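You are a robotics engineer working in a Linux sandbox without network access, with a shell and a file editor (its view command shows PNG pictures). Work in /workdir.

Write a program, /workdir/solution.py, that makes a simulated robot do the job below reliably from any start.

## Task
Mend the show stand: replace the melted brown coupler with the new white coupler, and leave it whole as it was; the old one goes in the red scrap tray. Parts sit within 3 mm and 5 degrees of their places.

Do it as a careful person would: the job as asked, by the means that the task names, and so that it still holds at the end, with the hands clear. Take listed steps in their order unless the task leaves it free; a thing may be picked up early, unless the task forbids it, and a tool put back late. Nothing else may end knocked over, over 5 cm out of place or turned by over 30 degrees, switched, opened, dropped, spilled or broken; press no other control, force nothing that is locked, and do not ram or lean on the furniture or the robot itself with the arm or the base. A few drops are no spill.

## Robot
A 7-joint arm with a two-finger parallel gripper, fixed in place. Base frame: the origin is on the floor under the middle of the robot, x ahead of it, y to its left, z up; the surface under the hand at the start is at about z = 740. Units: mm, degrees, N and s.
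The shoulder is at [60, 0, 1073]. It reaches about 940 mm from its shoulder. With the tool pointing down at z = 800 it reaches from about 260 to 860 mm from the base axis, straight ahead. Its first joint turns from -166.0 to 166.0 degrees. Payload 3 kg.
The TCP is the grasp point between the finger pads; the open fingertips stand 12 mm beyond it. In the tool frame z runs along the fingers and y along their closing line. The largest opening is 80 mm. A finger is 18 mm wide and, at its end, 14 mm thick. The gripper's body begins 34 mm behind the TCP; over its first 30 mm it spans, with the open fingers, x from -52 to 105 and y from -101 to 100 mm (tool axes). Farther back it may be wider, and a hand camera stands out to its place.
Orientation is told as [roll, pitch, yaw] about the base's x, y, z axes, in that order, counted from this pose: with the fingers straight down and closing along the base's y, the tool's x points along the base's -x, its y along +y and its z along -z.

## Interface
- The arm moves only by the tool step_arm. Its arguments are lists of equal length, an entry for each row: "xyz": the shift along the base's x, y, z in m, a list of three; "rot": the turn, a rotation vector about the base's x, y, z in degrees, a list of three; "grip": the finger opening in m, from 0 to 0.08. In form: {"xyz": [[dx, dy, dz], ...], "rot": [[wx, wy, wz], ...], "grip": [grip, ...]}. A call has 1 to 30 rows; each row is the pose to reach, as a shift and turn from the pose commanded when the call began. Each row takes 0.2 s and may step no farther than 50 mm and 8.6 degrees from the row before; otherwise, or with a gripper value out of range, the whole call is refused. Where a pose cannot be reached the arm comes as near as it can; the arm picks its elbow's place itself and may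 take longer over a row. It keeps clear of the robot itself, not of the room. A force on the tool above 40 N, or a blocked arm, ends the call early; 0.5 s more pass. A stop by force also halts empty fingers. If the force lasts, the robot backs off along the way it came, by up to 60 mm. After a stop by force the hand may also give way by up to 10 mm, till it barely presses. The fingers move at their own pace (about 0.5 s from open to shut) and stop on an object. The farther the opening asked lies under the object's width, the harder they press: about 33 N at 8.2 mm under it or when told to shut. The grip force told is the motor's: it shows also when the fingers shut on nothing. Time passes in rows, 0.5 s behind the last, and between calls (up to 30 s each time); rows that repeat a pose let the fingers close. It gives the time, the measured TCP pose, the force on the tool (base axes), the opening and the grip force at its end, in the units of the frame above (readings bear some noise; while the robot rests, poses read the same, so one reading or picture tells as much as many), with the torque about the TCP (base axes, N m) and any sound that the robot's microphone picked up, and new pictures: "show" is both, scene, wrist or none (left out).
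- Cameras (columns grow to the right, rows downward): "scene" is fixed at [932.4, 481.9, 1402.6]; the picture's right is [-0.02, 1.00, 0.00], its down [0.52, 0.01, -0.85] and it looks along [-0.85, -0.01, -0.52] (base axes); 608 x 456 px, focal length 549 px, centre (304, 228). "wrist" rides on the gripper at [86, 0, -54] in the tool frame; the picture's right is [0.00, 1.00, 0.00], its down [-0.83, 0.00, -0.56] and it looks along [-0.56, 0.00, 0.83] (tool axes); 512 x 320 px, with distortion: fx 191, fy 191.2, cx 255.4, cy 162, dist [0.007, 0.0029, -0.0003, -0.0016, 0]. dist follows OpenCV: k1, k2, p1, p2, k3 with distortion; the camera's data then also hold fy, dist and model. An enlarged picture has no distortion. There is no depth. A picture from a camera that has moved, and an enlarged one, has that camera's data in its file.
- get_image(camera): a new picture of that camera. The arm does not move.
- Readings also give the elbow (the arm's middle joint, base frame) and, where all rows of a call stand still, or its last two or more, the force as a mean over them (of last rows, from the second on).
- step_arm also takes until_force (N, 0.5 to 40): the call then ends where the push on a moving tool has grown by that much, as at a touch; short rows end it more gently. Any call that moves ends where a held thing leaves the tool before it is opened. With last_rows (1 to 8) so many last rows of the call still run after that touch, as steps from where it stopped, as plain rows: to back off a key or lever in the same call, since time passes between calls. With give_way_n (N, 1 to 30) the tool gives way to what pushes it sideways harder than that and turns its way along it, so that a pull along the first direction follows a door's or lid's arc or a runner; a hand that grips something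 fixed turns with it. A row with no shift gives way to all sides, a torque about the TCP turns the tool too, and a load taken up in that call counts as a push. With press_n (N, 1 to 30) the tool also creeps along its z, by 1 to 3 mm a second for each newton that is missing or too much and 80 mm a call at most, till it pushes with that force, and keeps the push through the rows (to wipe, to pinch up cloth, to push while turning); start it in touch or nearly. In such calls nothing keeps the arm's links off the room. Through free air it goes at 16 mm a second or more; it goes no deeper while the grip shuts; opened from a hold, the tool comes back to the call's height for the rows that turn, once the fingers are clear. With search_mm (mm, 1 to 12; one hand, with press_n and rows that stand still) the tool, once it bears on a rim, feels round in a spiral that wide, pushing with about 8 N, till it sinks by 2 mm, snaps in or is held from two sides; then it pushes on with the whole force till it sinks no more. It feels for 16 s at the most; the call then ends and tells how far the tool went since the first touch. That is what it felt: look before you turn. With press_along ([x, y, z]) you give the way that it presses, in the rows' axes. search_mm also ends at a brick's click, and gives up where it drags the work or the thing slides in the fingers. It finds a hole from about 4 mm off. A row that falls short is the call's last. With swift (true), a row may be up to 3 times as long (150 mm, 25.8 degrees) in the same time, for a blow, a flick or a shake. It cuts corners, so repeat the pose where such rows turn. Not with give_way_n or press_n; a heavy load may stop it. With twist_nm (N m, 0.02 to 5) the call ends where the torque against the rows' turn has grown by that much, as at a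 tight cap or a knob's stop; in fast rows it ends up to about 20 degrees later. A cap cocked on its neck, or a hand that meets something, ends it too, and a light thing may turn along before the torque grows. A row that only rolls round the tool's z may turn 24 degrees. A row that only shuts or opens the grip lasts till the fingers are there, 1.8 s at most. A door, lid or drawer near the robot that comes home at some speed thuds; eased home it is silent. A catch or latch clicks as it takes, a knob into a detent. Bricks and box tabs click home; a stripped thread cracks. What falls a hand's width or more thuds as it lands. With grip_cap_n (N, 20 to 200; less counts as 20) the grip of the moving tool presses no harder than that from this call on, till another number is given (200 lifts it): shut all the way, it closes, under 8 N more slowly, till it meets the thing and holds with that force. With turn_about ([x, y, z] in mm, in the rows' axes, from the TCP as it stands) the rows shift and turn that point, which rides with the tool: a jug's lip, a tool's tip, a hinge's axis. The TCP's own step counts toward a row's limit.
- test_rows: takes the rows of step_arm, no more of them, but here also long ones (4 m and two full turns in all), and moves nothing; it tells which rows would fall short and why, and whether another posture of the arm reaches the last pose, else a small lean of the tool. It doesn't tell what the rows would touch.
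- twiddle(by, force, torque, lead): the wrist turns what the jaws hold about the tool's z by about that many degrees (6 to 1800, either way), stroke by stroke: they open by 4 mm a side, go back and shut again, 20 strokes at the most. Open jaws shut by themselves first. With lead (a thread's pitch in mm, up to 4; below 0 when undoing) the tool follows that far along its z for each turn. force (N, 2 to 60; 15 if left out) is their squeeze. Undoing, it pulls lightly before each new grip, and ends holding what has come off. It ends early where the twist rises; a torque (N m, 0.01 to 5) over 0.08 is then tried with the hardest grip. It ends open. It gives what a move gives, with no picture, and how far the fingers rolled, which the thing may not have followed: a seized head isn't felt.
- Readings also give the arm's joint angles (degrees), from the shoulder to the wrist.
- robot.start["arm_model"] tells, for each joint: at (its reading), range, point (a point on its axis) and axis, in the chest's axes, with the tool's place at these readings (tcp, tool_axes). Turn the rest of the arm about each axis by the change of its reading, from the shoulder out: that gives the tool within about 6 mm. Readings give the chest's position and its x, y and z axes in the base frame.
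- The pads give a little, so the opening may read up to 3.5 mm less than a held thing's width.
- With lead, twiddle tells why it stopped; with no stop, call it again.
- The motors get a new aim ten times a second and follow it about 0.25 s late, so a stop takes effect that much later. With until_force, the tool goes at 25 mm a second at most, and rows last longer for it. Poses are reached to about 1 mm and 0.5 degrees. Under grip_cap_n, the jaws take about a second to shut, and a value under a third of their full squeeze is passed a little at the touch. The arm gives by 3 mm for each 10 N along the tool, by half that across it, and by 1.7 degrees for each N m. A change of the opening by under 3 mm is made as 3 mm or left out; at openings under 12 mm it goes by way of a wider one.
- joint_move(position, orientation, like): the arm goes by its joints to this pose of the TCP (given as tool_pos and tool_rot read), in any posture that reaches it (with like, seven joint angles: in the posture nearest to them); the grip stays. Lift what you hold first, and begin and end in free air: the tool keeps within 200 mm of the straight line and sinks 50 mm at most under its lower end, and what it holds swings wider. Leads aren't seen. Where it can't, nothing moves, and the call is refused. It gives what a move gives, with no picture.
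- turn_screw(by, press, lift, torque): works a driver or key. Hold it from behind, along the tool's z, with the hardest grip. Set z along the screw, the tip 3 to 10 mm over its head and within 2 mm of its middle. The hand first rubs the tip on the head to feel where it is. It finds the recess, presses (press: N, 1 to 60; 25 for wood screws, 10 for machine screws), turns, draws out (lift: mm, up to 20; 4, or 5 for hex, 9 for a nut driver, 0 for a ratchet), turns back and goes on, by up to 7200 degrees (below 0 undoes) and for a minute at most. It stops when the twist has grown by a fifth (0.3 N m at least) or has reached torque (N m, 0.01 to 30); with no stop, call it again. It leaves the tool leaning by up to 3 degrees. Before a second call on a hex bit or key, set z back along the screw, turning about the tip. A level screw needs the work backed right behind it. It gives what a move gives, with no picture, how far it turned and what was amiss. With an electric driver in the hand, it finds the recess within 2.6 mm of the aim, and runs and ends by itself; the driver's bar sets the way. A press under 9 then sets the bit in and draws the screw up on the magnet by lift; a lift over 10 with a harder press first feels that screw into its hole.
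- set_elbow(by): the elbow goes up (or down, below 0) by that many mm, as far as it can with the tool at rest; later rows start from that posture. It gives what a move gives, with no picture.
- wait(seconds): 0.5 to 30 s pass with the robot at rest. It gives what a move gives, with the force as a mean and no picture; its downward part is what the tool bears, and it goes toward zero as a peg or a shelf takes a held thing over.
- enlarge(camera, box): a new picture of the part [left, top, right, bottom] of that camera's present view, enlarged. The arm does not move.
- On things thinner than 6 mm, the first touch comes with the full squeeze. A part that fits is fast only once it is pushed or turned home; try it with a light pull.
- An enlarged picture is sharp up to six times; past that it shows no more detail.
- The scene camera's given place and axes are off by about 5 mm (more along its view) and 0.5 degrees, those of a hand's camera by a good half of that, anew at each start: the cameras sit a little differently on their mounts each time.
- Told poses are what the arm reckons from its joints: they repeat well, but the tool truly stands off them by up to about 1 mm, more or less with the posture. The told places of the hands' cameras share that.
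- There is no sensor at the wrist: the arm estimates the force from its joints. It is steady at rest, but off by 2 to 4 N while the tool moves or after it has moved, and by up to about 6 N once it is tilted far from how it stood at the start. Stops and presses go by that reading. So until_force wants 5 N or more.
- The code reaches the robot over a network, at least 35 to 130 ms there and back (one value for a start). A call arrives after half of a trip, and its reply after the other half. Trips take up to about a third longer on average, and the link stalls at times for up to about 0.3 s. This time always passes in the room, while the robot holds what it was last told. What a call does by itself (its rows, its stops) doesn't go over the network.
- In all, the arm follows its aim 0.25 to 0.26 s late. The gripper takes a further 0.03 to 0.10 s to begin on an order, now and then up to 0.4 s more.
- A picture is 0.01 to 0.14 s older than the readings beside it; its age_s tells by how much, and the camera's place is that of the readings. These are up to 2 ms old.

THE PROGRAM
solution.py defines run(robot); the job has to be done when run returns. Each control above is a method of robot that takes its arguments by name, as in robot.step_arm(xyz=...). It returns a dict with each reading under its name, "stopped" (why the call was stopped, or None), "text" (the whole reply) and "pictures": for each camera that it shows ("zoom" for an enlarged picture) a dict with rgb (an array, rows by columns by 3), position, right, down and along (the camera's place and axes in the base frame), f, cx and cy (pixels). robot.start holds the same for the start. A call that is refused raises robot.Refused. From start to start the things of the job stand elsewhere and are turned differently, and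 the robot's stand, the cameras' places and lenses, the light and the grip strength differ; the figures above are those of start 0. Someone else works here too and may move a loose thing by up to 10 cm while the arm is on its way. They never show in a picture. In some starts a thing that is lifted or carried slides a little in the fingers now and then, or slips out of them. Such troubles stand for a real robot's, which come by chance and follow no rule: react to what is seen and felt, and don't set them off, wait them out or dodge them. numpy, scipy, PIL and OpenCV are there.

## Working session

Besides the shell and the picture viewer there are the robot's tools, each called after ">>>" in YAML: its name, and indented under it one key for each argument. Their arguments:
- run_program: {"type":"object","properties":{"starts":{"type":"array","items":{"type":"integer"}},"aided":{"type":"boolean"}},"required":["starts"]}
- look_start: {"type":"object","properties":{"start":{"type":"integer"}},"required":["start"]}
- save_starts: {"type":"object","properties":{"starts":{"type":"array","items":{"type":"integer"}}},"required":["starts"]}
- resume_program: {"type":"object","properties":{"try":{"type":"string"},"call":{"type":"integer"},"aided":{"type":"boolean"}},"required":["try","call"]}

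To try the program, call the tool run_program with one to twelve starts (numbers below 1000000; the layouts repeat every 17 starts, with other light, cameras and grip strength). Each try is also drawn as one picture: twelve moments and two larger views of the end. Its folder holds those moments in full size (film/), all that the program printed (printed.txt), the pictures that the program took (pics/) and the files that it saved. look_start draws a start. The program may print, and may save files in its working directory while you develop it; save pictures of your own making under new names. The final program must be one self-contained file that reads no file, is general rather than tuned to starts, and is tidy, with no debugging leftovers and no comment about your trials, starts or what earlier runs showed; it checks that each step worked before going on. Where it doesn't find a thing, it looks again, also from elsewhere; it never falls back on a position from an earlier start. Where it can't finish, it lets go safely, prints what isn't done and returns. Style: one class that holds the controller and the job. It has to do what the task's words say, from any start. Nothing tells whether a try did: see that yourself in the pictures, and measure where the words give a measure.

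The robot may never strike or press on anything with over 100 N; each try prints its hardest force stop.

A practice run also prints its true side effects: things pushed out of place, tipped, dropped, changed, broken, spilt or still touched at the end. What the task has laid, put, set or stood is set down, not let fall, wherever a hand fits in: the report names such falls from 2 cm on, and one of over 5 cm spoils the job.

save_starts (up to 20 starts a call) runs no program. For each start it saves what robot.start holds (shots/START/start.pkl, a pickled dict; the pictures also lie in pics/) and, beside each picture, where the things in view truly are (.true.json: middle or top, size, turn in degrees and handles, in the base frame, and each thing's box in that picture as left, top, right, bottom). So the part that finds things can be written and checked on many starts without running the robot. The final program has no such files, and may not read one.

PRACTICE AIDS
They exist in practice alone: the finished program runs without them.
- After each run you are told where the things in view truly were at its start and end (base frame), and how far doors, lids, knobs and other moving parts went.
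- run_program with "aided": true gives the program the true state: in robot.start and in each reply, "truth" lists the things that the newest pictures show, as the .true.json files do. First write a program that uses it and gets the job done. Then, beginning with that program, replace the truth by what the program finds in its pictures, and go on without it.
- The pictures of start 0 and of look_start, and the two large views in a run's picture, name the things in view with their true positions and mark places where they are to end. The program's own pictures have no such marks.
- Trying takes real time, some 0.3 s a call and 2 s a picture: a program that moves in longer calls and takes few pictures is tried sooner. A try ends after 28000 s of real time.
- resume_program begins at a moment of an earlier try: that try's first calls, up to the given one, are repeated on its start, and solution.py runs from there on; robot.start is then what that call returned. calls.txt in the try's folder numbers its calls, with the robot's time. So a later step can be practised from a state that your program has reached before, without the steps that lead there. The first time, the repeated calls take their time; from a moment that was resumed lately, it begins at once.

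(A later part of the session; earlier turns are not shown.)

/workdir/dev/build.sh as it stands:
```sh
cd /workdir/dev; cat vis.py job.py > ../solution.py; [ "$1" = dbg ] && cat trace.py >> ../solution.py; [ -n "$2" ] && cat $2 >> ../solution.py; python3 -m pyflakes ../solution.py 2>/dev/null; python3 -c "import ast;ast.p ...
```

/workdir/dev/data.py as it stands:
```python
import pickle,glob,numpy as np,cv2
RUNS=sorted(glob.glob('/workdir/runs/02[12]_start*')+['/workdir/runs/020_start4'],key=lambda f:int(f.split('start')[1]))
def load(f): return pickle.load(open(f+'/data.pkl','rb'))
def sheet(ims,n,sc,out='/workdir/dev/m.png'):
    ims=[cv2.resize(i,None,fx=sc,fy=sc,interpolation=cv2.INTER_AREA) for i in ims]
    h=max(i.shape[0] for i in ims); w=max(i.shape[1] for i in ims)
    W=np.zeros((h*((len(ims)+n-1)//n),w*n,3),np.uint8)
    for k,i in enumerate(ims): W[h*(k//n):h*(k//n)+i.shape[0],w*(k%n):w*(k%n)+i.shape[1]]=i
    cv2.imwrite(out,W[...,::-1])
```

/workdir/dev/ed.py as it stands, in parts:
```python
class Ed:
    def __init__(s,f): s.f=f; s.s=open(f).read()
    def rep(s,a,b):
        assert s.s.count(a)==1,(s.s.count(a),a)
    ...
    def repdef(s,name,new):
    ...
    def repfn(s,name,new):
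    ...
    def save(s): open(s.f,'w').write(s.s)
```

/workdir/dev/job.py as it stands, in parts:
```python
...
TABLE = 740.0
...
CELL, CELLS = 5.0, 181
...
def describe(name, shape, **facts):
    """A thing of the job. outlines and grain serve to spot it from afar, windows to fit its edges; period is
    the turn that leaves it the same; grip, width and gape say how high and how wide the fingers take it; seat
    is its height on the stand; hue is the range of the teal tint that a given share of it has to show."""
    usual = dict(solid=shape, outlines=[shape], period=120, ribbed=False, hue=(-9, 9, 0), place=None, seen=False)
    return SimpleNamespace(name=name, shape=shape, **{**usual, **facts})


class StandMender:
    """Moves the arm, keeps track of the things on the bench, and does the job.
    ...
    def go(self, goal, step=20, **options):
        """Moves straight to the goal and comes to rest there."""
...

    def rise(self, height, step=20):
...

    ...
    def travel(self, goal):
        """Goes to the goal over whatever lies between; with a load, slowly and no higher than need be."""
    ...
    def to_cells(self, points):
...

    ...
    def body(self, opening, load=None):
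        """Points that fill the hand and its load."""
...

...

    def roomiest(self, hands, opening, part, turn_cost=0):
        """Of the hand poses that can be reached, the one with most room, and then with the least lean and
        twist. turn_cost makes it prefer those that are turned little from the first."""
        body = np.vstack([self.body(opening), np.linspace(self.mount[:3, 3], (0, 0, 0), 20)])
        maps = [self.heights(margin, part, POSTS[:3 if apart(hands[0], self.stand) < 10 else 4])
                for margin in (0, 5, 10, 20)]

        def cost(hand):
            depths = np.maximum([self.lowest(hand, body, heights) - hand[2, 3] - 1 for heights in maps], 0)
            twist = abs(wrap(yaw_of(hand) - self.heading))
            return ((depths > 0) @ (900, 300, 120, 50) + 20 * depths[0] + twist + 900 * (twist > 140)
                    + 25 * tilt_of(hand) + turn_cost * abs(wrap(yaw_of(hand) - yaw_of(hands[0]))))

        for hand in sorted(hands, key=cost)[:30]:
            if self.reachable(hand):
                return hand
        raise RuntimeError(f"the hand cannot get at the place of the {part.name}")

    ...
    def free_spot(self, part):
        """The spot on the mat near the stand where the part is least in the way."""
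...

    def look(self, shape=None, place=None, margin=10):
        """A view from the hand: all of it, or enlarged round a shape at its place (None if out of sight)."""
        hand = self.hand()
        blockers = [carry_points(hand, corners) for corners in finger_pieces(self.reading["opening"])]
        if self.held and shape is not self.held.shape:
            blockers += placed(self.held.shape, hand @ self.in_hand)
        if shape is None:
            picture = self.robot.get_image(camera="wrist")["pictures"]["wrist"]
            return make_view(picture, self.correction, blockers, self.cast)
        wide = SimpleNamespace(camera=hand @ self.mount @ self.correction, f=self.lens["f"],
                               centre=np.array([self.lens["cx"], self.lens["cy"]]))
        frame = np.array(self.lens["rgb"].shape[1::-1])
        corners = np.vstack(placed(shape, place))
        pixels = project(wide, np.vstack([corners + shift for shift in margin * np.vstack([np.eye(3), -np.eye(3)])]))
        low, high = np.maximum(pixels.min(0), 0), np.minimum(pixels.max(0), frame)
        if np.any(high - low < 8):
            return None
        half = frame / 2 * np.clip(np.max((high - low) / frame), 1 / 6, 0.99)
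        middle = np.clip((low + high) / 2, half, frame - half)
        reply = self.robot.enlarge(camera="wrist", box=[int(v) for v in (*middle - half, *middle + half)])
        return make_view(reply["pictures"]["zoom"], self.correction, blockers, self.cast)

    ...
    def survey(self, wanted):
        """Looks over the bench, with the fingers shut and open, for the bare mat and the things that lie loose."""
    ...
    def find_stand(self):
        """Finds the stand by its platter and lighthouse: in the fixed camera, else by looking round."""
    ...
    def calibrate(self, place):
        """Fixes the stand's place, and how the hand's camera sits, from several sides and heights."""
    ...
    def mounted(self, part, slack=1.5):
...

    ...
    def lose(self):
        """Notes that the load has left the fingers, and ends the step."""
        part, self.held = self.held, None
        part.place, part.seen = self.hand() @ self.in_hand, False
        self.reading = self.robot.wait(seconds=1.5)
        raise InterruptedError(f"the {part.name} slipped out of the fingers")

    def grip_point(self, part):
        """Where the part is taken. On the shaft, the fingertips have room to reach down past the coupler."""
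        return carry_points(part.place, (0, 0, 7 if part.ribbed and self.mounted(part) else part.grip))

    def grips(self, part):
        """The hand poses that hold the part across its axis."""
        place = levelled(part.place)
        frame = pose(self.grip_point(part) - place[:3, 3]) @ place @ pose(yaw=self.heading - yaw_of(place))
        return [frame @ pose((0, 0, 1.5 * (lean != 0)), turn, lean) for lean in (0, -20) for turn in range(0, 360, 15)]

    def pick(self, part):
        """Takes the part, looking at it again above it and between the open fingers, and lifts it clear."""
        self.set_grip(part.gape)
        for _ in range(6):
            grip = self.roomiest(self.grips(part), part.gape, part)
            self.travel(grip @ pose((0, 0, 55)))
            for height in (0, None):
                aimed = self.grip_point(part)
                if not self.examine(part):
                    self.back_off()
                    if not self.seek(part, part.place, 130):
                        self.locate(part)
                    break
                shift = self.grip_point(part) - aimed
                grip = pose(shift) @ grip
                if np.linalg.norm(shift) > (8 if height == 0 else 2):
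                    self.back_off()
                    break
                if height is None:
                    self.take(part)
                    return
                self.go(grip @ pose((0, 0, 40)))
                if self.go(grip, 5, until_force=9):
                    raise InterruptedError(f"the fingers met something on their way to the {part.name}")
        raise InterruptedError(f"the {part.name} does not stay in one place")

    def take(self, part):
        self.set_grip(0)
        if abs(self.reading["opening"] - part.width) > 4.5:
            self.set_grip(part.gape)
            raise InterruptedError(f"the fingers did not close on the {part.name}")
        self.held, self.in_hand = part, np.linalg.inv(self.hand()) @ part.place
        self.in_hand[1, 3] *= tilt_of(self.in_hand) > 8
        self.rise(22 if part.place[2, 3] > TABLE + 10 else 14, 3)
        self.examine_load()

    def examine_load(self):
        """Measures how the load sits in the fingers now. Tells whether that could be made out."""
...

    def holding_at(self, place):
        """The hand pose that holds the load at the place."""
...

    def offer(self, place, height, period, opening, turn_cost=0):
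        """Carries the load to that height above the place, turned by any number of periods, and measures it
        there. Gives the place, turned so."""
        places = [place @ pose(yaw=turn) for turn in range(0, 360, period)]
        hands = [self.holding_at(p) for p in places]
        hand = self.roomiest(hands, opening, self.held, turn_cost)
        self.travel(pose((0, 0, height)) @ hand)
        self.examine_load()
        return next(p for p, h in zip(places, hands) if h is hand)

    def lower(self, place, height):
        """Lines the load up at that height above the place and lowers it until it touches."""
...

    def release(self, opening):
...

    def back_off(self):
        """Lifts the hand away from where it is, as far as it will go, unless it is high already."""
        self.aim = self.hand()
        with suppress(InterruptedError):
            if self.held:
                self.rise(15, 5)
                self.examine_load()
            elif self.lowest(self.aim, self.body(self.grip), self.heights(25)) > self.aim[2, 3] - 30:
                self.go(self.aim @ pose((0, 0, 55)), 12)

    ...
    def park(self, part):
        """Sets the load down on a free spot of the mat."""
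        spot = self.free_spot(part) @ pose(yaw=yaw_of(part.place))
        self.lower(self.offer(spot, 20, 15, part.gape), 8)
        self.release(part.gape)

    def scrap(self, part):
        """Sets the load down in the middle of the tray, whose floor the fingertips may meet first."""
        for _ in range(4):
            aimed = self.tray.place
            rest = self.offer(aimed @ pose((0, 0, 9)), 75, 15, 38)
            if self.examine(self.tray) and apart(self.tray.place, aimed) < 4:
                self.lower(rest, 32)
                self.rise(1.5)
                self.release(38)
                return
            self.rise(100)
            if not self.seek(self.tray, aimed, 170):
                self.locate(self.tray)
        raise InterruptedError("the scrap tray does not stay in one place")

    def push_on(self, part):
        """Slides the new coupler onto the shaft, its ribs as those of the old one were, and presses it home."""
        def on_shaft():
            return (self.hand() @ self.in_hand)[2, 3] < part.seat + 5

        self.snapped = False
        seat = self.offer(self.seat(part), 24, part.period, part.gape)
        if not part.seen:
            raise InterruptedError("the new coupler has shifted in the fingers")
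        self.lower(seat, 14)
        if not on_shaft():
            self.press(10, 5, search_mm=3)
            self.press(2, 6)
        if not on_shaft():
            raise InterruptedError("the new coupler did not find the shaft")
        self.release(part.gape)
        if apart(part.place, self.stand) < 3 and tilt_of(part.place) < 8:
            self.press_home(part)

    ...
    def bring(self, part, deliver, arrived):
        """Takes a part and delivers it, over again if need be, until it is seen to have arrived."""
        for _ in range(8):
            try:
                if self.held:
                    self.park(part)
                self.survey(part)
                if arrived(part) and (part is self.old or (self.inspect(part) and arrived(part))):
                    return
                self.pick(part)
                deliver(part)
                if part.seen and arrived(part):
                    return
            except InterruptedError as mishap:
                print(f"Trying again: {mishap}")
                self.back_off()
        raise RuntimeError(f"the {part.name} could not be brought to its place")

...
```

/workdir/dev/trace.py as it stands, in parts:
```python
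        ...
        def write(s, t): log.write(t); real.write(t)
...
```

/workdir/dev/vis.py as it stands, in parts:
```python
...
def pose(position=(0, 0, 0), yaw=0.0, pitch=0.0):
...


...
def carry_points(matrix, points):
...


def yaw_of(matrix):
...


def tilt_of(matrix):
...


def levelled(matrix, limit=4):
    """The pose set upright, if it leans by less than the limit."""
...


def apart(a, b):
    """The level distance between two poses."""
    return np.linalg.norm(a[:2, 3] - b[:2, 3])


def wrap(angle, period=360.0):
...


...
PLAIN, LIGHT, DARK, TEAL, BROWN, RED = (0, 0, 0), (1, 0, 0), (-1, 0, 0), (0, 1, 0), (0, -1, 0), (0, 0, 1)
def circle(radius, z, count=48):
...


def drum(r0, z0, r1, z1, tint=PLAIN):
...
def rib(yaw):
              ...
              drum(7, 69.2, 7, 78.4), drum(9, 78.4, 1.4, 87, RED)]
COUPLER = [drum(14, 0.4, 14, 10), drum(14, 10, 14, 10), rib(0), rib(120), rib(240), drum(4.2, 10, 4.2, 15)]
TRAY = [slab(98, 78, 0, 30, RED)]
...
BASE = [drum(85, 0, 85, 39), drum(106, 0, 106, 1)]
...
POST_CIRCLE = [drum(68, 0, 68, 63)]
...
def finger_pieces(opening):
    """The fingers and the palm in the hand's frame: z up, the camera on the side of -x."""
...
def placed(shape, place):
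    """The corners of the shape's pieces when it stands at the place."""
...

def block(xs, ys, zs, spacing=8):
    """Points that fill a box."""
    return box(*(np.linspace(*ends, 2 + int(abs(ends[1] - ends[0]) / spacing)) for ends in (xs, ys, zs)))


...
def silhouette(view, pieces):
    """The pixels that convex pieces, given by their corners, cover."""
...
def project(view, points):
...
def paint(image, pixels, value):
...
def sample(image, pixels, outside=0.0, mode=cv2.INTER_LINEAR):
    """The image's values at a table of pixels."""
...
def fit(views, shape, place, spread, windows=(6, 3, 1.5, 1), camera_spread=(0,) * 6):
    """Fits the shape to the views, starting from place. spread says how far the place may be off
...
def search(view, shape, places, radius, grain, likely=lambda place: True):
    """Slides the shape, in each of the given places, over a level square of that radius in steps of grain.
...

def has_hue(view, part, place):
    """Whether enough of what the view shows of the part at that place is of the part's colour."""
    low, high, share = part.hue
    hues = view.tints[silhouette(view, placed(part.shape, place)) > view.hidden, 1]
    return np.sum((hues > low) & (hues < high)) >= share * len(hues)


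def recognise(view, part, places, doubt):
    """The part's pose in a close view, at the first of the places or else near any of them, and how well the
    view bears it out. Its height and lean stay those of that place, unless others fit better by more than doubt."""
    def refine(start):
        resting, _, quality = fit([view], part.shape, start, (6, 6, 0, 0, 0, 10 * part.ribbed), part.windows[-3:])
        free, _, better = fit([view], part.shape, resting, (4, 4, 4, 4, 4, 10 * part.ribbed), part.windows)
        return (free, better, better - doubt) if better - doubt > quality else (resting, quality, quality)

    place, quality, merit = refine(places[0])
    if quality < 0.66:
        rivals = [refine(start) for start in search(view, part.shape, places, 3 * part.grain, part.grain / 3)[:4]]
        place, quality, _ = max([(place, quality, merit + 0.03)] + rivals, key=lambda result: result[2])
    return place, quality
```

View /workdir/dev/m.png

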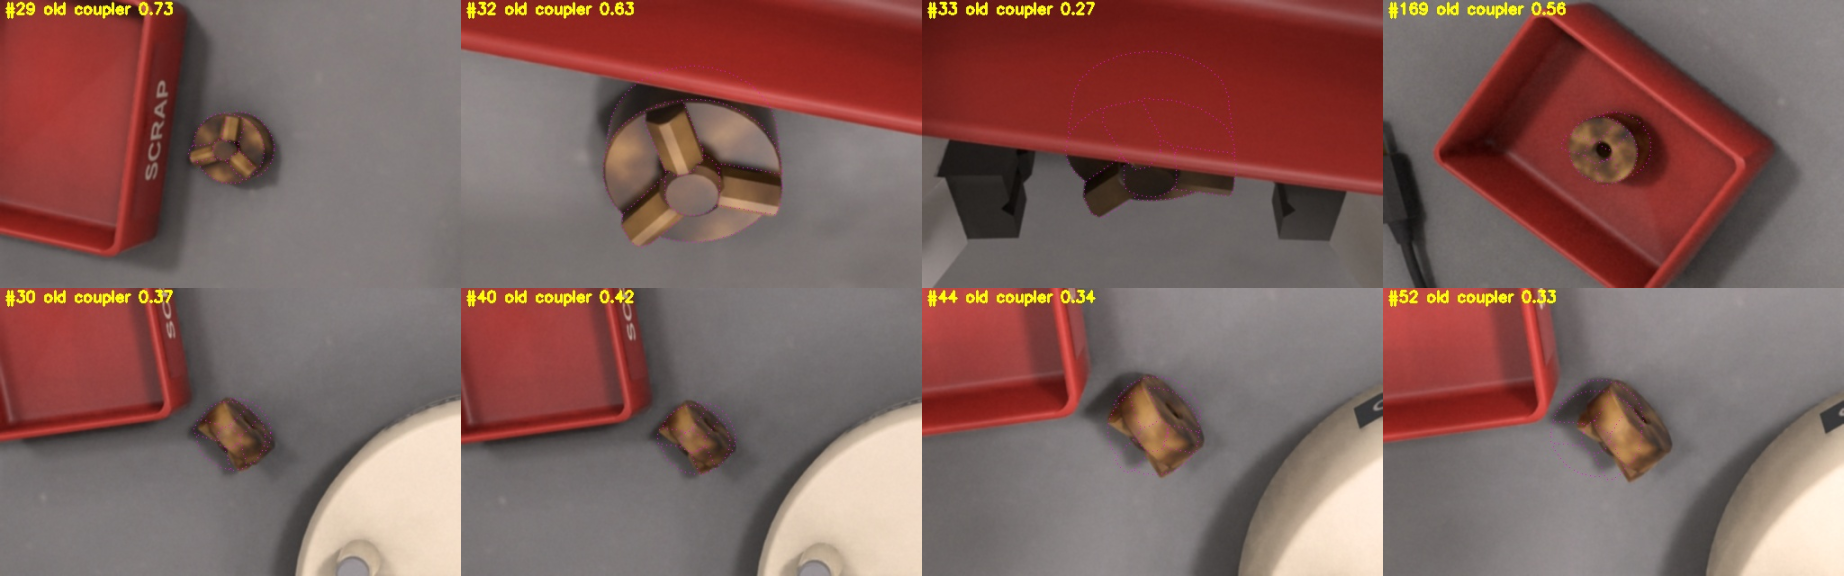

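```bash
cd /workdir/dev; python3 - <<'P'
from ed import Ed
e=Ed('vis.py')
e.rep('''COUPLER = [drum(14, 0.4, 14, 10), drum(14, 10, 14, 10), rib(0), rib(120), rib(240), drum(4.2, 10, 4.2, 15)]''',
'''COUPLER = [drum(14, 0.4, 14, 10), drum(14, 10, 14, 10), rib(0), rib(120), rib(240), drum(4.2, 10, 4.2, 15),
           drum(14, 0.4, 14, 0.4), drum(3.4, 0.3, 3.4, 0.3, DARK)]''')
e.rep('''def block(xs''','''def footing(shape, place):
    """The point under the middle of the shape on which it rests."""
    corners = np.vstack(placed(shape, place))
    return np.array([*(corners.min(0) + corners.max(0))[:2] / 2, corners[:, 2].min()])


def tumbled(place):
    """The ways in which a coupler may lie on the spot of that place: upright, upside down and on its side."""
    spot = pose(footing(COUPLER, place))
    return ([spot @ pose(yaw=turn) for turn in range(0, 120, 10)]
            + [spot @ pose((0, 0, 15), turn, 180) for turn in range(0, 120, 30)]
            + [spot @ pose((0, 0, 14), turn, 90) @ pose((0, 0, -7), roll)
               for turn in range(0, 360, 15) for roll in (0, 40, 80)])


def block(xs''')
e.rep('''        return (free, better, better - doubt) if better - doubt > quality else (resting, quality, quality)
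''','''        merit = better - (doubt if abs(start[2, 2]) > 0.5 else 0)
        return (free, better, merit) if merit > quality else (resting, quality, quality)
''')
e.rep('''    if quality < 0.66:
        rivals = [refine(start) for start in search(view, part.shape, places, 3 * part.grain, part.grain / 3)[:4]]''',
'''    if quality < 0.66 or part.fallen:
        rivals = [refine(start) for start in search(view, part.shape, places, 3 * part.grain, part.grain / 3)]''')
e.save()
e=Ed('job.py')
e.rep("hue=(-9, 9, 0), place=None, seen=False)","hue=(-9, 9, 0),\n                 place=None, seen=False, fallen=False)")
e.repdef('heights','''
    def obstacles(self, without, posts):
        """The convex pieces of the stand's base and of all things but one."""
        return placed(BASE[:1] + posts, self.stand) + [
            corners for thing in self.things if thing is not without and thing.place is not None
            for corners in placed(thing.solid, thing.place)]

    def heights(self, margin, without=None, posts=POST_CIRCLE):
        """The top of what stands on each cell of the bench or within the margin of it."""
        heights = self.ground.copy()
        for corners in self.obstacles(without, posts):
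            layer = np.zeros_like(heights)
            paint(layer, self.to_cells(corners), float(corners[:, 2].max()))
            heights = np.maximum(heights, layer)
        size = 1 + 2 * int(margin / CELL)
        return cv2.dilate(heights, cv2.getStructuringElement(cv2.MORPH_ELLIPSE, (size, size)))
''')
e.rep('''    def look(self, shape=None, place=None, margin=10):''','''    def look(self, shape=None, place=None, margin=10, blockers=()):''')
e.rep('''        blockers = [carry_points(hand, corners) for corners in finger_pieces(self.reading["opening"])]''',
'''        blockers = [*blockers, *(carry_points(hand, corners) for corners in finger_pieces(self.reading["opening"]))]''')
e.repdef('examine','''
    def guesses(self, part, place):
        """The poses that the part may have taken at about that place, the likeliest first."""
        if part is self.held:
            return [self.hand() @ pose((0, 0, -slide), pitch=lean) @ self.in_hand @ pose(yaw=turn)
                    for slide in range(0, 16, 3) for lean in (0, -7, 7) for turn in (0, -8, 8)[:1 + 2 * part.ribbed]]
        if part.fallen and part.shape is COUPLER:
            return [place] + tumbled(place)
        return [place @ pose(yaw=turn) for turn in range(0, part.period if part.ribbed else 1, 10)]

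    def examine(self, part, place=None):
        """Looks closely for the part at or near the place, or where it was. Notes its pose if it is there."""
        place = part.place if place is None else place
        eye = self.hand() @ self.mount
        in_front = [corners for corners in self.obstacles(part, []) if corners[:, 2].max() > place[2, 3] + 12
                    and apart(pose(corners.mean(0)), eye) < apart(place, eye)]
        view = self.look(part.shape, pose((0, 0, -4 * (part is self.held))) @ place, 5 + 2 * part.grain, in_front)
        if view is None:
            return False
        near = np.linalg.norm((eye - place)[:3, 3]) < 260
        doubt = 1 if part is self.tray else 0.05 if near else 0.2
        found, quality = recognise(view, part, self.guesses(part, place), doubt)
        expected = near and np.linalg.norm((found - place)[:3, 3]) < 1.5 and not part.fallen
        if quality < (0.38 if expected else 0.52) or not has_hue(view, part, found):
            return False
        turn = yaw_of(np.linalg.inv(place) @ found)
        part.place, part.seen = found @ pose(yaw=wrap(turn, part.period) - turn), True
        return True
''')
e.rep('''        part.place, part.seen = self.hand() @ self.in_hand, False
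        self.reading = self.robot.wait''','''        part.place, part.seen, part.fallen = self.hand() @ self.in_hand, False, True
        self.reading = self.robot.wait''')
e.repdef('grip_point','''
    def grip_point(self, part):
        """Where the part is taken. On the shaft, the fingertips have room to reach down past the coupler."""
        if overturned(part.place):
            return footing(part.shape, part.place) + (0, 0, 14.5)
        return carry_points(part.place, (0, 0, 7 if part.ribbed and self.mounted(part) else part.grip))
''')
e.repdef('grips','''
    def grips(self, part):
        """The hand poses that hold the part across its axis."""
        place, axis = levelled(part.place), part.place[:3, 2]
        if overturned(place):
            frame = pose(self.grip_point(part), np.degrees(np.arctan2(axis[1], axis[0])))
        else:
            frame = pose(self.grip_point(part) - place[:3, 3]) @ place @ pose(yaw=self.heading - yaw_of(place))
        hands = [frame @ pose((0, 0, 1.5 * (lean != 0)), turn, lean) for lean in (0, -20) for turn in range(0, 360, 15)]
        return [hand for hand in hands if abs(hand[:3, 1] @ axis) < 0.2]
''')
e.rep('''    def roomiest(self, hands, opening, part, turn_cost=0):
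        """Of the hand poses that can be reached, the one with most room, and then with the least lean and
        twist. turn_cost makes it prefer those that are turned little from the first."""''',
'''    def roomiest(self, hands, opening, part, drawback):
        """Of the hand poses that can be reached, the one with most room, and then with the least twist of
        the wrist and other drawback."""''')
e.rep('''            return ((depths > 0) @ (900, 300, 120, 50) + 20 * depths[0] + twist + 900 * (twist > 140)
                    + 25 * tilt_of(hand) + turn_cost * abs(wrap(yaw_of(hand) - yaw_of(hands[0]))))
''','''            return (depths > 0) @ (900, 300, 120, 50) + 20 * depths[0] + twist + 900 * (twist > 140) + drawback(hand)
''')
e.rep('''            grip = self.roomiest(self.grips(part), part.gape, part)
''','''            grip = self.roomiest(self.grips(part), part.gape, part,
                                 lambda hand: 25 * tilt_of(np.linalg.inv(hand) @ part.place))
''')
e.rep('''        self.in_hand[1, 3] *= tilt_of(self.in_hand) > 8
''','''        self.in_hand[1, 3], part.fallen = 0, False
''')
e.repdef('offer','''
    def offer(self, place, height, period, opening, turn_cost=0):
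        """Carries the load to that height above the place, turned about the upright by any number of periods,
        and measures it there. Gives the place, turned so."""
        places = [pose(place[:3, 3], turn) @ pose(-place[:3, 3]) @ place for turn in range(0, 360, period)]
        hands = [self.holding_at(p) for p in places]
        hand = self.roomiest(hands, opening, self.held, lambda h: turn_cost * abs(wrap(yaw_of(h) - yaw_of(hands[0]))))
        self.travel(pose((0, 0, height)) @ hand)
        self.examine_load()
        return next(p for p, h in zip(places, hands) if h is hand)
''')
e.rep("aimed @ pose((0, 0, 9)), 75, 15, 38)","aimed @ pose((0, 0, 16)) @ self.in_hand, 70, 15, 38)")
e.rep('''    def push_on(self, part):''','''    def turn_over(self, part):
        """Tips an overturned coupler towards upright, as far as the hand can lean, and lets it go just above the mat."""
        lean = min(62, tilt_of(self.in_hand) - 35)
        height = 2 - carry_points(pose(pitch=lean), self.body(part.gape, part))[:, 2].min()
        rest = self.free_spot(part) @ pose((0, 0, height), self.heading, lean) @ self.in_hand
        self.go(self.holding_at(self.offer(rest, 20, 15, part.gape)), 2, until_force=8)
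        part.fallen = True
        self.release(part.gape)

    def push_on(self, part):''')
e.rep('''                deliver(part)
                if part.seen''','''                (self.turn_over if part is self.new and overturned(part.place) else deliver)(part)
                if part.seen''')
e.rep('''                if self.held:
                    self.park(part)
                self.survey(part)''','''                if self.held:
                    self.park(part)
                self.survey(part)''')
e.rep('''        spot = self.free_spot(part) @ pose(yaw=yaw_of(part.place))
''','''        spot = self.free_spot(part) @ pose(yaw=yaw_of(part.place))
        if overturned(part.place):
            spot = spot @ pose((0, 0, 16)) @ self.in_hand
''')
e.save()
e=Ed('vis.py')
e.rep('''def apart(a, b):''','''def overturned(matrix):
    return tilt_of(matrix) > 45


def apart(a, b):''')
e.save()
P
cat > flip.py <<'E'


def _mend(self):
    self.calibrate(self.find_stand())
    part = self.new
    self.survey(part)
    def truth(tag):
        r = self.robot.get_image(camera='wrist')
        print('TRUTH', tag, [(t.get('middle', t.get('centre')), t.get('tilt'), t.get('yaw')) for t in r.get('truth', []) if 'white coupler' in str(t)])
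    for k in range(5):
        self.pick(part)
        if k == 0:
            self.in_hand0 = self.in_hand
            lean = (62, 62, -20)[0]
            h = 2 - carry_points(pose(pitch=lean), self.body(part.gape, part))[:, 2].min()
        if not overturned(part.place):
            # hold it leaning back, so that the turn tips it over
            self.park(part)
            g0 = StandMender.grips
            StandMender.grips = lambda s, p: g0(s, p)[24:]
            self.pick(part)
            StandMender.grips = g0
            lean = 62
            h = 2 - carry_points(pose(pitch=lean), self.body(part.gape, part))[:, 2].min()
            rest = self.free_spot(part) @ pose((0, 0, h), self.heading, lean) @ self.in_hand
            self.go(self.holding_at(self.offer(rest, 20, 15, part.gape)), 2, until_force=8)
            part.fallen = True
            self.release(part.gape)
        else:
            self.turn_over(part)
        self.survey(part)
        truth(k); print('  believed tilt %.0f' % tilt_of(part.place), part.place[:3, 3].round(1))
StandMender.mend = _mend
E
sh build.sh dbg flip.py
```

```text
1168 ../solution.py
```

>>> run_program:
  starts: [1,7]
  aided: true

```text
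start 1: the program ran to its end; ended at 316 s after 225 calls; force stops 0; side effects: none; picture: runs/032_start1/film.png
truly, at the start (base frame, mm): new white coupler middle [307.0, 577.0, 747.0], turned 119.0 degrees; teal platter middle [160.0, 640.0, 814.0], turned 0.0 degrees; model lighthouse middle [160.0, 640.0, 866.0], turned 0.0 degrees; scrap tray top [306.0, 676.0, 744.0], turned -88.0 degrees
truly, at the end (base frame, mm): 
TRUTH 0 []
  believed tilt 180 [  6.9 506.8 755.3]
TRUTH 1 [([-11.0, 543.0, 747.0], 0, 98.0)]
  believed tilt 0 [-12.2 542.8 740.3]
TRUTH 2 []
  believed tilt 180 [ 15.3 511.6 755.3]
TRUTH 3 [([2.0, 535.0, 747.0], 0, 119.0)]
  believed tilt 180 [  2.2 534.7 755.3]
TRUTH 4 []
  believed tilt 180 [  2.8 513.6 755.3]

start 7: the program ran to its end; ended at 286 s after 212 calls; force stops 0; side effects: none; picture: runs/032_start7/film.png
truly, at the start (base frame, mm): new white coupler middle [320.0, 605.0, 747.0], turned 180.0 degrees; teal platter middle [60.0, 690.0, 814.0], turned 0.0 degrees; model lighthouse middle [60.0, 690.0, 866.0], turned 0.0 degrees; scrap tray top [245.0, 712.0, 744.0], turned 0.0 degrees
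truly, at the end (base frame, mm): new white coupler middle [-640.0, 1086.0, 754.0], turned -167.0 degrees; teal platter middle [60.0, 690.0, 814.0], turned 0.0 degrees; model lighthouse middle [60.0, 690.0, 866.0], turned 0.0 degrees; scrap tray top [245.0, 712.0, 744.0], turned 0.0 degrees; red scrap tray middle [245.0, 712.0, 755.0], turned 0.0 degrees; show stand leaflet middle [147.0, 928.0, 873.0], turned -14.0 degrees
TRUTH 0 [([-84.0, 560.0, 747.0], 180, 6.0)]
  believed tilt 180 [-84.3 560.2 755.3]
TRUTH 1 []
  believed tilt 180 [-128.2  648.   755.3]
TRUTH 2 [([-9.0, 504.0, 754.0], 90, -68.0)]
  believed tilt 92 [-14.1 502.9 768.8]
TRUTH 3 [([-119.0, 601.0, 747.0], 0, 26.0)]
  believed tilt 180 [-117.8  600.6  755.3]
TRUTH 4 [([-640.0, 1086.0, 754.0], 90, -167.0)]
  believed tilt 90 [-64.7 892.3 755.2]
```

```bash
cd /workdir/dev; grep -vE "examine (lighthouse|platter|scrap)|joints|chart|False" ../runs/032_start7/log.txt | cut -c1-160 | sed -n 12,75p;  python3 - <<'P'
import pickle,cv2,numpy as np,re
from data import sheet
ims=[]
for r in ('032_start1','032_start7'):
    t=open(f'../runs/{r}/log.txt').read(); d=pickle.load(open(f'../runs/{r}/trace.pkl','rb'))['shots']
    for m in re.finditer(r'TRUTH',t):
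        k=re.findall(r'#(\d+) examine new coupler[^\n]*True',t[:m.start()])[-1]
        ims.append(cv2.imdecode(d[int(k)],1)[...,::-1])
sheet(ims,5,0.72)
P
```

```text
37 > take new coupler
     #4 examine new coupler -> True q0.68 [320.0 605.7 754.1 y61 t0.5] hue -0.20 -0.18 -0.13 inhand [0.1 0.0 -13.8 y-44 t0.6] op26.6
     free_spot [-120.6 614.7 740.0 y-0 t0.0]
40 > offer [-120.6 614.7 740.0 y61 t0.0] 
     roomiest [-120.4 614.8 753.8 y165 t0.0]
     #5 examine new coupler -> True q0.68 [-121.4 614.5 760.0 y121 t0.6] hue -0.18 -0.17 -0.14 inhand [0.3 -0.2 -13.8 y-43 t0.6] op26.6
52 > lower [-120.6 614.7 740.0 y121 t0.0] 
     follow {'until_force': 6} [-120.4 615.0 753.7 y164 t0.2] F[-1.0, -0.1, -0.6] op26.6 stopped in row 7: the force on the tool changed by as much a 
56 > release 
     #6 examine new coupler -> True q0.68 [-120.9 615.0 739.9 y121 t0.6]
59 > pick new coupler
     roomiest [-120.7 614.9 755.1 y105 t20.0]
     #7 examine new coupler -> True q0.66 [-120.6 615.3 739.9 y120 t0.6]
     follow {'until_force': 9} [-120.5 615.3 755.2 y105 t19.7] F[0.2, 1.3, -0.7] op41.6  
     #8 examine new coupler -> True q0.66 [-120.7 615.8 739.9 y120 t0.6]
68 > take new coupler
     #9 examine new coupler -> True q0.66 [-120.7 615.8 753.5 y119 t0.6] hue -0.26 -0.20 -0.16 inhand [-4.8 0.1 -14.6 y14 t19.4] op26.6
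     free_spot [-120.6 614.7 740.0 y-0 t0.0]
71 > offer [-120.7 599.6 769.4 y92 t81.4] 
     roomiest [-110.1 588.8 772.0 y-45 t62.0]
     #10 examine new coupler -> True q0.59 [-120.6 599.7 789.6 y-44 t81.7] hue -0.15 -0.12 -0.08 inhand [-5.1 0.1 -14.5 y14 t19.4] op26.6
     follow {'until_force': 8} [-110.3 588.7 772.2 y-46 t62.3] F[0.1, 0.0, -0.7] op26.6  
86 > release 
89 > survey new coupler
97 > seek new coupler [59.4 689.7 740.0 y90 t0.0]
     #13 examine new coupler [-87.6 560.7 740.0 y-44 t0.0] -> True q0.87 [-84.3 560.2 755.3 y30 t180.0]
TRUTH 0 [([-84.0, 560.0, 747.0], 180, 6.0)]
  believed tilt 180 [-84.3 560.2 755.3]
100 > pick new coupler
     roomiest [-84.3 560.2 756.3 y90 t20.0]
     #15 examine new coupler -> True q0.81 [-84.0 560.1 755.3 y89 t180.0]
     follow {'until_force': 9} [-84.3 559.6 756.6 y90 t19.6] F[-0.2, 0.7, 0.3] op42.0  
     #16 examine new coupler -> True q0.81 [-84.0 560.0 755.5 y66 t179.2]
109 > take new coupler
     #17 examine new coupler -> True q0.74 [-84.3 560.3 776.9 y-174 t179.2] hue -0.22 -0.19 -0.15 inhand [0.1 -0.2 -1.2 y96 t161.1] op27.0
     free_spot [-120.6 614.7 740.0 y-0 t0.0]
114 > offer [-120.4 613.7 771.3 y-147 t99.1] 
     roomiest [-120.5 612.6 772.0 y-105 t62.0]
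     #18 examine new coupler -> True q0.73 [-120.4 613.1 793.7 y30 t97.4] hue -0.13 -0.12 -0.08 inhand [-1.8 0.1 0.1 y98 t159.6] op27.0
     follow {'until_force': 8} [-120.5 613.3 769.9 y-106 t60.6] F[0.4, 0.8, -0.5] op27.0  
128 > release 
131 > survey new coupler
140 > seek new coupler [59.4 689.7 740.0 y90 t0.0]
     #21 examine new coupler [-132.6 650.7 740.0 y19 t0.0] -> True q0.78 [-128.2 648.0 755.3 y-3 t180.0]
TRUTH 1 []
  believed tilt 180 [-128.2  648.   755.3]
143 > pick new coupler
     roomiest [-128.2 648.0 756.3 y150 t20.0]
     #23 examine new coupler -> True q0.87 [-128.0 648.0 755.3 y39 t179.3]
     follow {'until_force': 9} [-127.5 647.8 755.7 y150 t19.8] F[-0.9, 0.5, 0.2] op42.0  
     #24 examine new coupler -> True q0.84 [-127.9 648.2 755.6 y38 t179.1]
154 > take new coupler
     #25 examine new coupler -> True q0.72 [-129.0 648.6 777.6 y39 t179.1] hue -0.20 -0.19 -0.10 inhand [1.2 0.1 -0.6 y-112 t161.1] op26.7
     free_spot [-15.6 509.7 740.0 y-0 t0.0]
158 > offer [-15.7 509.8 770.6 y-68 t99.1] 
     roomiest [-15.7 509.9 772.0 y-165 t62.0]
     #26 examine new coupler -> True q0.75 [-16.2 510.1 791.5 y37 t99.0] hue -0.13 -0.13 -0.09 inhand [0.7 0.1 -0.5 y-112 t161.1] op26.7
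     follow {'until_force': 8} [-15.9 509.6 771.3 y-165 t62.1] F[0.6, 2.6, -0.3] op26.7  
167 > release 
170 > survey new coupler
     #28 examine new coupler -> True q0.66 [-14.1 502.9 768.8 y-37 t91.6]
TRUTH 2 [([-9.0, 504.0, 754.0], 90, -68.0)]
  believed tilt 92 [-14.1 502.9 768.8]
180 > pick new coupler
```

View /workdir/dev/m.png

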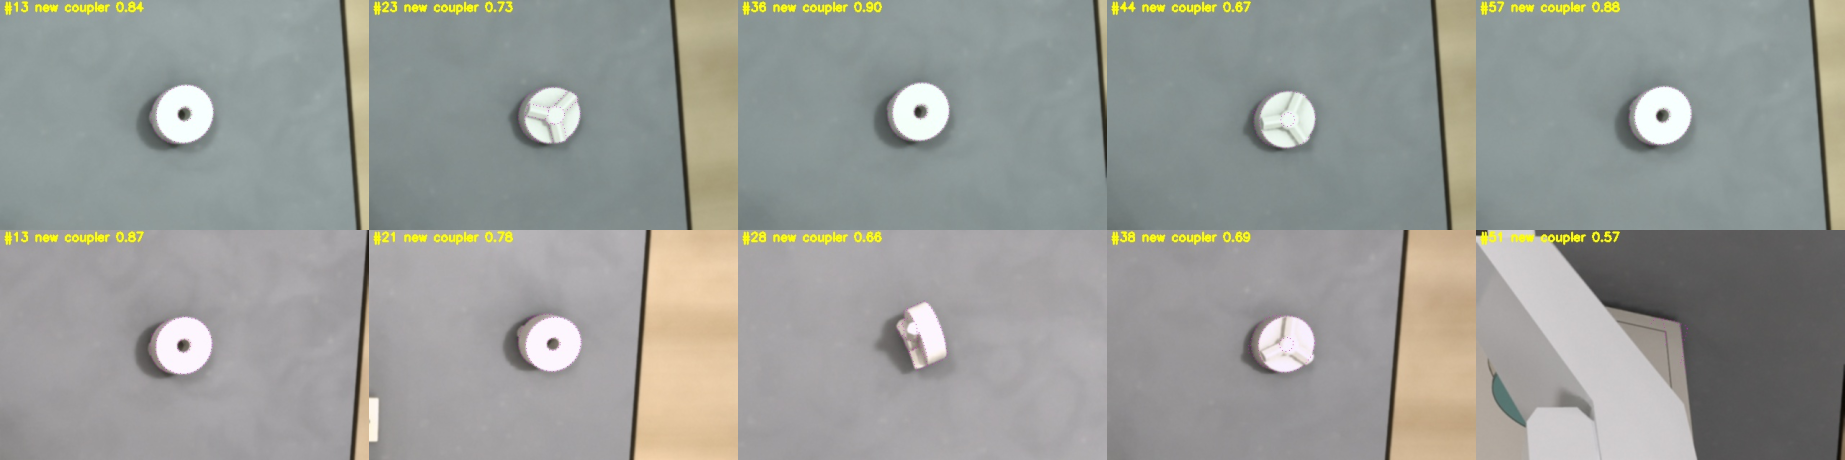

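```bash
cd /workdir/dev; python3 - <<'P'
from ed import Ed
e=Ed('vis.py')
e.repfn('tumbled','''
def tumbled(spot):
    """The ways in which a coupler may lie on the spot: upright, upside down and on its side."""
    return ([spot @ pose(yaw=turn) for turn in range(0, 120, 10)]
            + [spot @ pose((0, 0, 15), turn, 180) for turn in range(0, 120, 30)]
            + [spot @ pose((0, 0, 14), turn, 90) @ pose((0, 0, -7), roll)
               for turn in range(0, 360, 15) for roll in (0, 40, 80)])
''')
e.repfn('has_hue','''
def looks_right(view, part, place, in_sight=0.0):
    """Whether the view shows that share of the part at the place, in the part's colour, and with the dark bore
    where a coupler's underside faces the camera."""
    eye = np.linalg.solve(place, view.camera)[:3, 3]
    if part.shape is COUPLER and eye[2] < -0.5 * np.linalg.norm(eye):
        bore, face = (sample(view.tints[..., 0], project(view, carry_points(place, circle(radius, 0)))[None])
                      for radius in (1.5, 9))
        if bore.min() > np.median(face) - 0.4:
            return False
    low, high, share = part.hue
    covered = silhouette(view, placed(part.shape, place))
    hues = view.tints[covered > view.hidden, 1]
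    return len(hues) > in_sight * covered.sum() and np.mean((hues > low) & (hues < high)) >= share
''')
e.repfn('recognise','''
def recognise(view, part, places, doubt):
    """The part's pose in a close view, at the first of the places or else near any of them, and how well the
    view bears it out. Its height and lean stay those of that place, unless others fit better by more than doubt."""
    def refine(start):
        place, _, quality = fit([view], part.shape, start, (6, 6, 0, 0, 0, 10 * part.ribbed), part.windows[-3:])
        free, _, better = fit([view], part.shape, place, (4, 4, 4, 4, 4, 10 * part.ribbed), part.windows)
        merit = max(quality, better - (doubt if abs(start[2, 2]) > 0.5 else 0.03))
        if merit > quality:
            place, quality = free, better
        return (place, quality, merit) if looks_right(view, part, place) else (place, 0, 0)

    place, quality, merit = refine(places[0])
    if quality < 0.66 or part.fallen:
        rivals = [refine(start) for start in search(view, part.shape, places, 3 * part.grain, part.grain / 3)]
        place, quality, _ = max([(place, quality, merit + 0.03)] + rivals, key=lambda result: result[2])
    return place, quality
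''')
e.save()
e=Ed('job.py')
e.rep(" or not has_hue(view, part, found):",":")
e.rep("has_hue(view, part, place)","looks_right(view, part, place, 0.6)")
e.rep('''            return [place] + tumbled(place)
''','''            x, y, z = footing(COUPLER, place)
            return [place] + tumbled(pose((x, y, TABLE + 39 * (z > TABLE + 25 and apart(place, self.stand) < 88))))
''')
e.repdef('turn_over','''
    def turn_over(self, part):
        """Sets an overturned coupler down on the mat, tipped towards upright as far as the hand can lean."""
        lean = np.clip(tilt_of(self.in_hand) - 30, 0, 62)
        rest = self.free_spot(part) @ pose((0, 0, 16), self.heading, lean) @ self.in_hand
        self.lower(self.offer(rest, 35, 15, part.gape), 22)
        part.fallen = True
        self.release(part.gape)
''')
e.save()
s=open('flip.py').read()
i=s.index("            h = 2 - carry_points(pose(pitch=lean), self.body(part.gape, part))[:, 2].min()\n            rest")
j=s.index("            part.fallen = True")
s=s[:i]+"            rest = self.free_spot(part) @ pose((0, 0, 16), self.heading, lean) @ self.in_hand\n            self.lower(self.offer(rest, 35, 15, part.gape), 22)\n            if k % 2 == 0: self.rise(12)\n"+s[j:]
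s=s.replace("if 'white coupler' in str(t)","if 'coupler' in str(t)")
open('flip.py','w').write(s)
P
sh build.sh dbg flip.py
```

```text
1177 ../solution.py
```

>>> run_program:
  starts: [1,7]
  aided: true

```text
start 1: the program crashed; ended at 194 s after 145 calls; force stops 0; side effects: none; picture: runs/033_start1/film.png
truly, at the start (base frame, mm): new white coupler middle [307.0, 577.0, 747.0], turned 119.0 degrees; teal platter middle [160.0, 640.0, 814.0], turned 0.0 degrees; model lighthouse middle [160.0, 640.0, 866.0], turned 0.0 degrees; scrap tray top [306.0, 676.0, 744.0], turned -88.0 degrees
truly, at the end (base frame, mm): new white coupler middle [92.0, 466.0, 754.0], turned 83.0 degrees; teal platter middle [160.0, 640.0, 814.0], turned 0.0 degrees; model lighthouse middle [160.0, 640.0, 866.0], turned 0.0 degrees; scrap tray top [306.0, 676.0, 744.0], turned -88.0 degrees; red scrap tray middle [306.0, 676.0, 755.0], turned -88.0 degrees; show stand leaflet middle [183.0, 884.0, 873.0], turned 10.0 degrees
TRUTH 0 []
  believed tilt 180 [-46.8 528.6 755. ]
TRUTH 1 [([92.0, 466.0, 754.0], 90, 83.0)]
  believed tilt 88 [ 82.9 466.9 751.7]
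Traceback (most recent call last):
  File "solution.py", line 1142, in run
    try: _run(robot)
         ~~~~^^^^^^^
  File "solution.py", line 1090, in run
    StandMender(robot).mend()
    ~~~~~~~~~~~~~~~~~~~~~~~^^
  File "solution.py", line 1155, in _mend
    self.pick(part)
    ~~~~~~~~~^^^^^^
  File "solution.py", line 1113, in g
    try: r = f(self, *a, **k)
             ~^^^^^^^^^^^^^^^
  File "solution.py", line 886, in pick
    raise InterruptedError(f"the {part.name} does not stay in one place")
InterruptedError: the new coupler does not stay in one place

start 7: the program crashed; ended at 258 s after 179 calls; force stops 0; side effects: show coupler is still touched; picture: runs/033_start7/film.png
truly, at the start (base frame, mm): new white coupler middle [320.0, 605.0, 747.0], turned 180.0 degrees; teal platter middle [60.0, 690.0, 814.0], turned 0.0 degrees; model lighthouse middle [60.0, 690.0, 866.0], turned 0.0 degrees; scrap tray top [245.0, 712.0, 744.0], turned 0.0 degrees
truly, at the end (base frame, mm): new white coupler middle [-125.0, 621.0, 782.0], turned -126.0 degrees; teal platter middle [60.0, 690.0, 814.0], turned 0.0 degrees; model lighthouse middle [60.0, 690.0, 866.0], turned 0.0 degrees; scrap tray top [245.0, 712.0, 744.0], turned 0.0 degrees; red scrap tray middle [245.0, 712.0, 755.0], turned 0.0 degrees; show stand leaflet middle [147.0, 928.0, 873.0], turned -14.0 degrees
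TRUTH 0 []
  believed tilt 180 [-89.8 561.5 755. ]
TRUTH 1 [([19.0, 523.0, 747.0], 180, 121.0)]
  believed tilt 180 [ 17.9 522.8 755. ]
TRUTH 2 [([-138.0, 627.0, 747.0], 180, -2.0)]
  believed tilt 180 [-138.6  626.3  755. ]
TRUTH 3 []
  believed tilt 180 [ 12.1 514.9 755. ]
Traceback (most recent call last):
  File "solution.py", line 1142, in run
    try: _run(robot)
         ~~~~^^^^^^^
  File "solution.py", line 1090, in run
    StandMender(robot).mend()
    ~~~~~~~~~~~~~~~~~~~~~~~^^
  File "solution.py", line 1174, in _mend
    self.turn_over(part)
    ~~~~~~~~~~~~~~^^^^^^
  File "solution.py", line 973, in turn_over
    self.lower(self.offer(rest, 35, 15, part.gape), 22)
    ~~~~~~~~~~^^^^^^^^^^^^^^^^^^^^^^^^^^^^^^^^^^^^^^^^^
  File "solution.py", line 1113, in g
    try: r = f(self, *a, **k)
             ~^^^^^^^^^^^^^^^
  File "solution.py", line 923, in lower
    self.go(pose((0, 0, height)) @ hand, 6)
    ~~~~~~~^^^^^^^^^^^^^^^^^^^^^^^^^^^^^^^^
  File "solution.py", line 509, in go
    return self.follow(self.between(self.aim, goal, step) + [goal] * 2, **options)
           ~~~~~~~~~~~^^^^^^^^^^^^^^^^^^^^^^^^^^^^^^^^^^^^^^^^^^^^^^^^^^^^^^^^^^^^
  File "solution.py", line 1113, in g
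    try: r = f(self, *a, **k)
             ~^^^^^^^^^^^^^^^
  File "solution.py", line 504, in follow
    raise InterruptedError(stopped or "a pose was out of reach")
InterruptedError: a pose was out of reach
```

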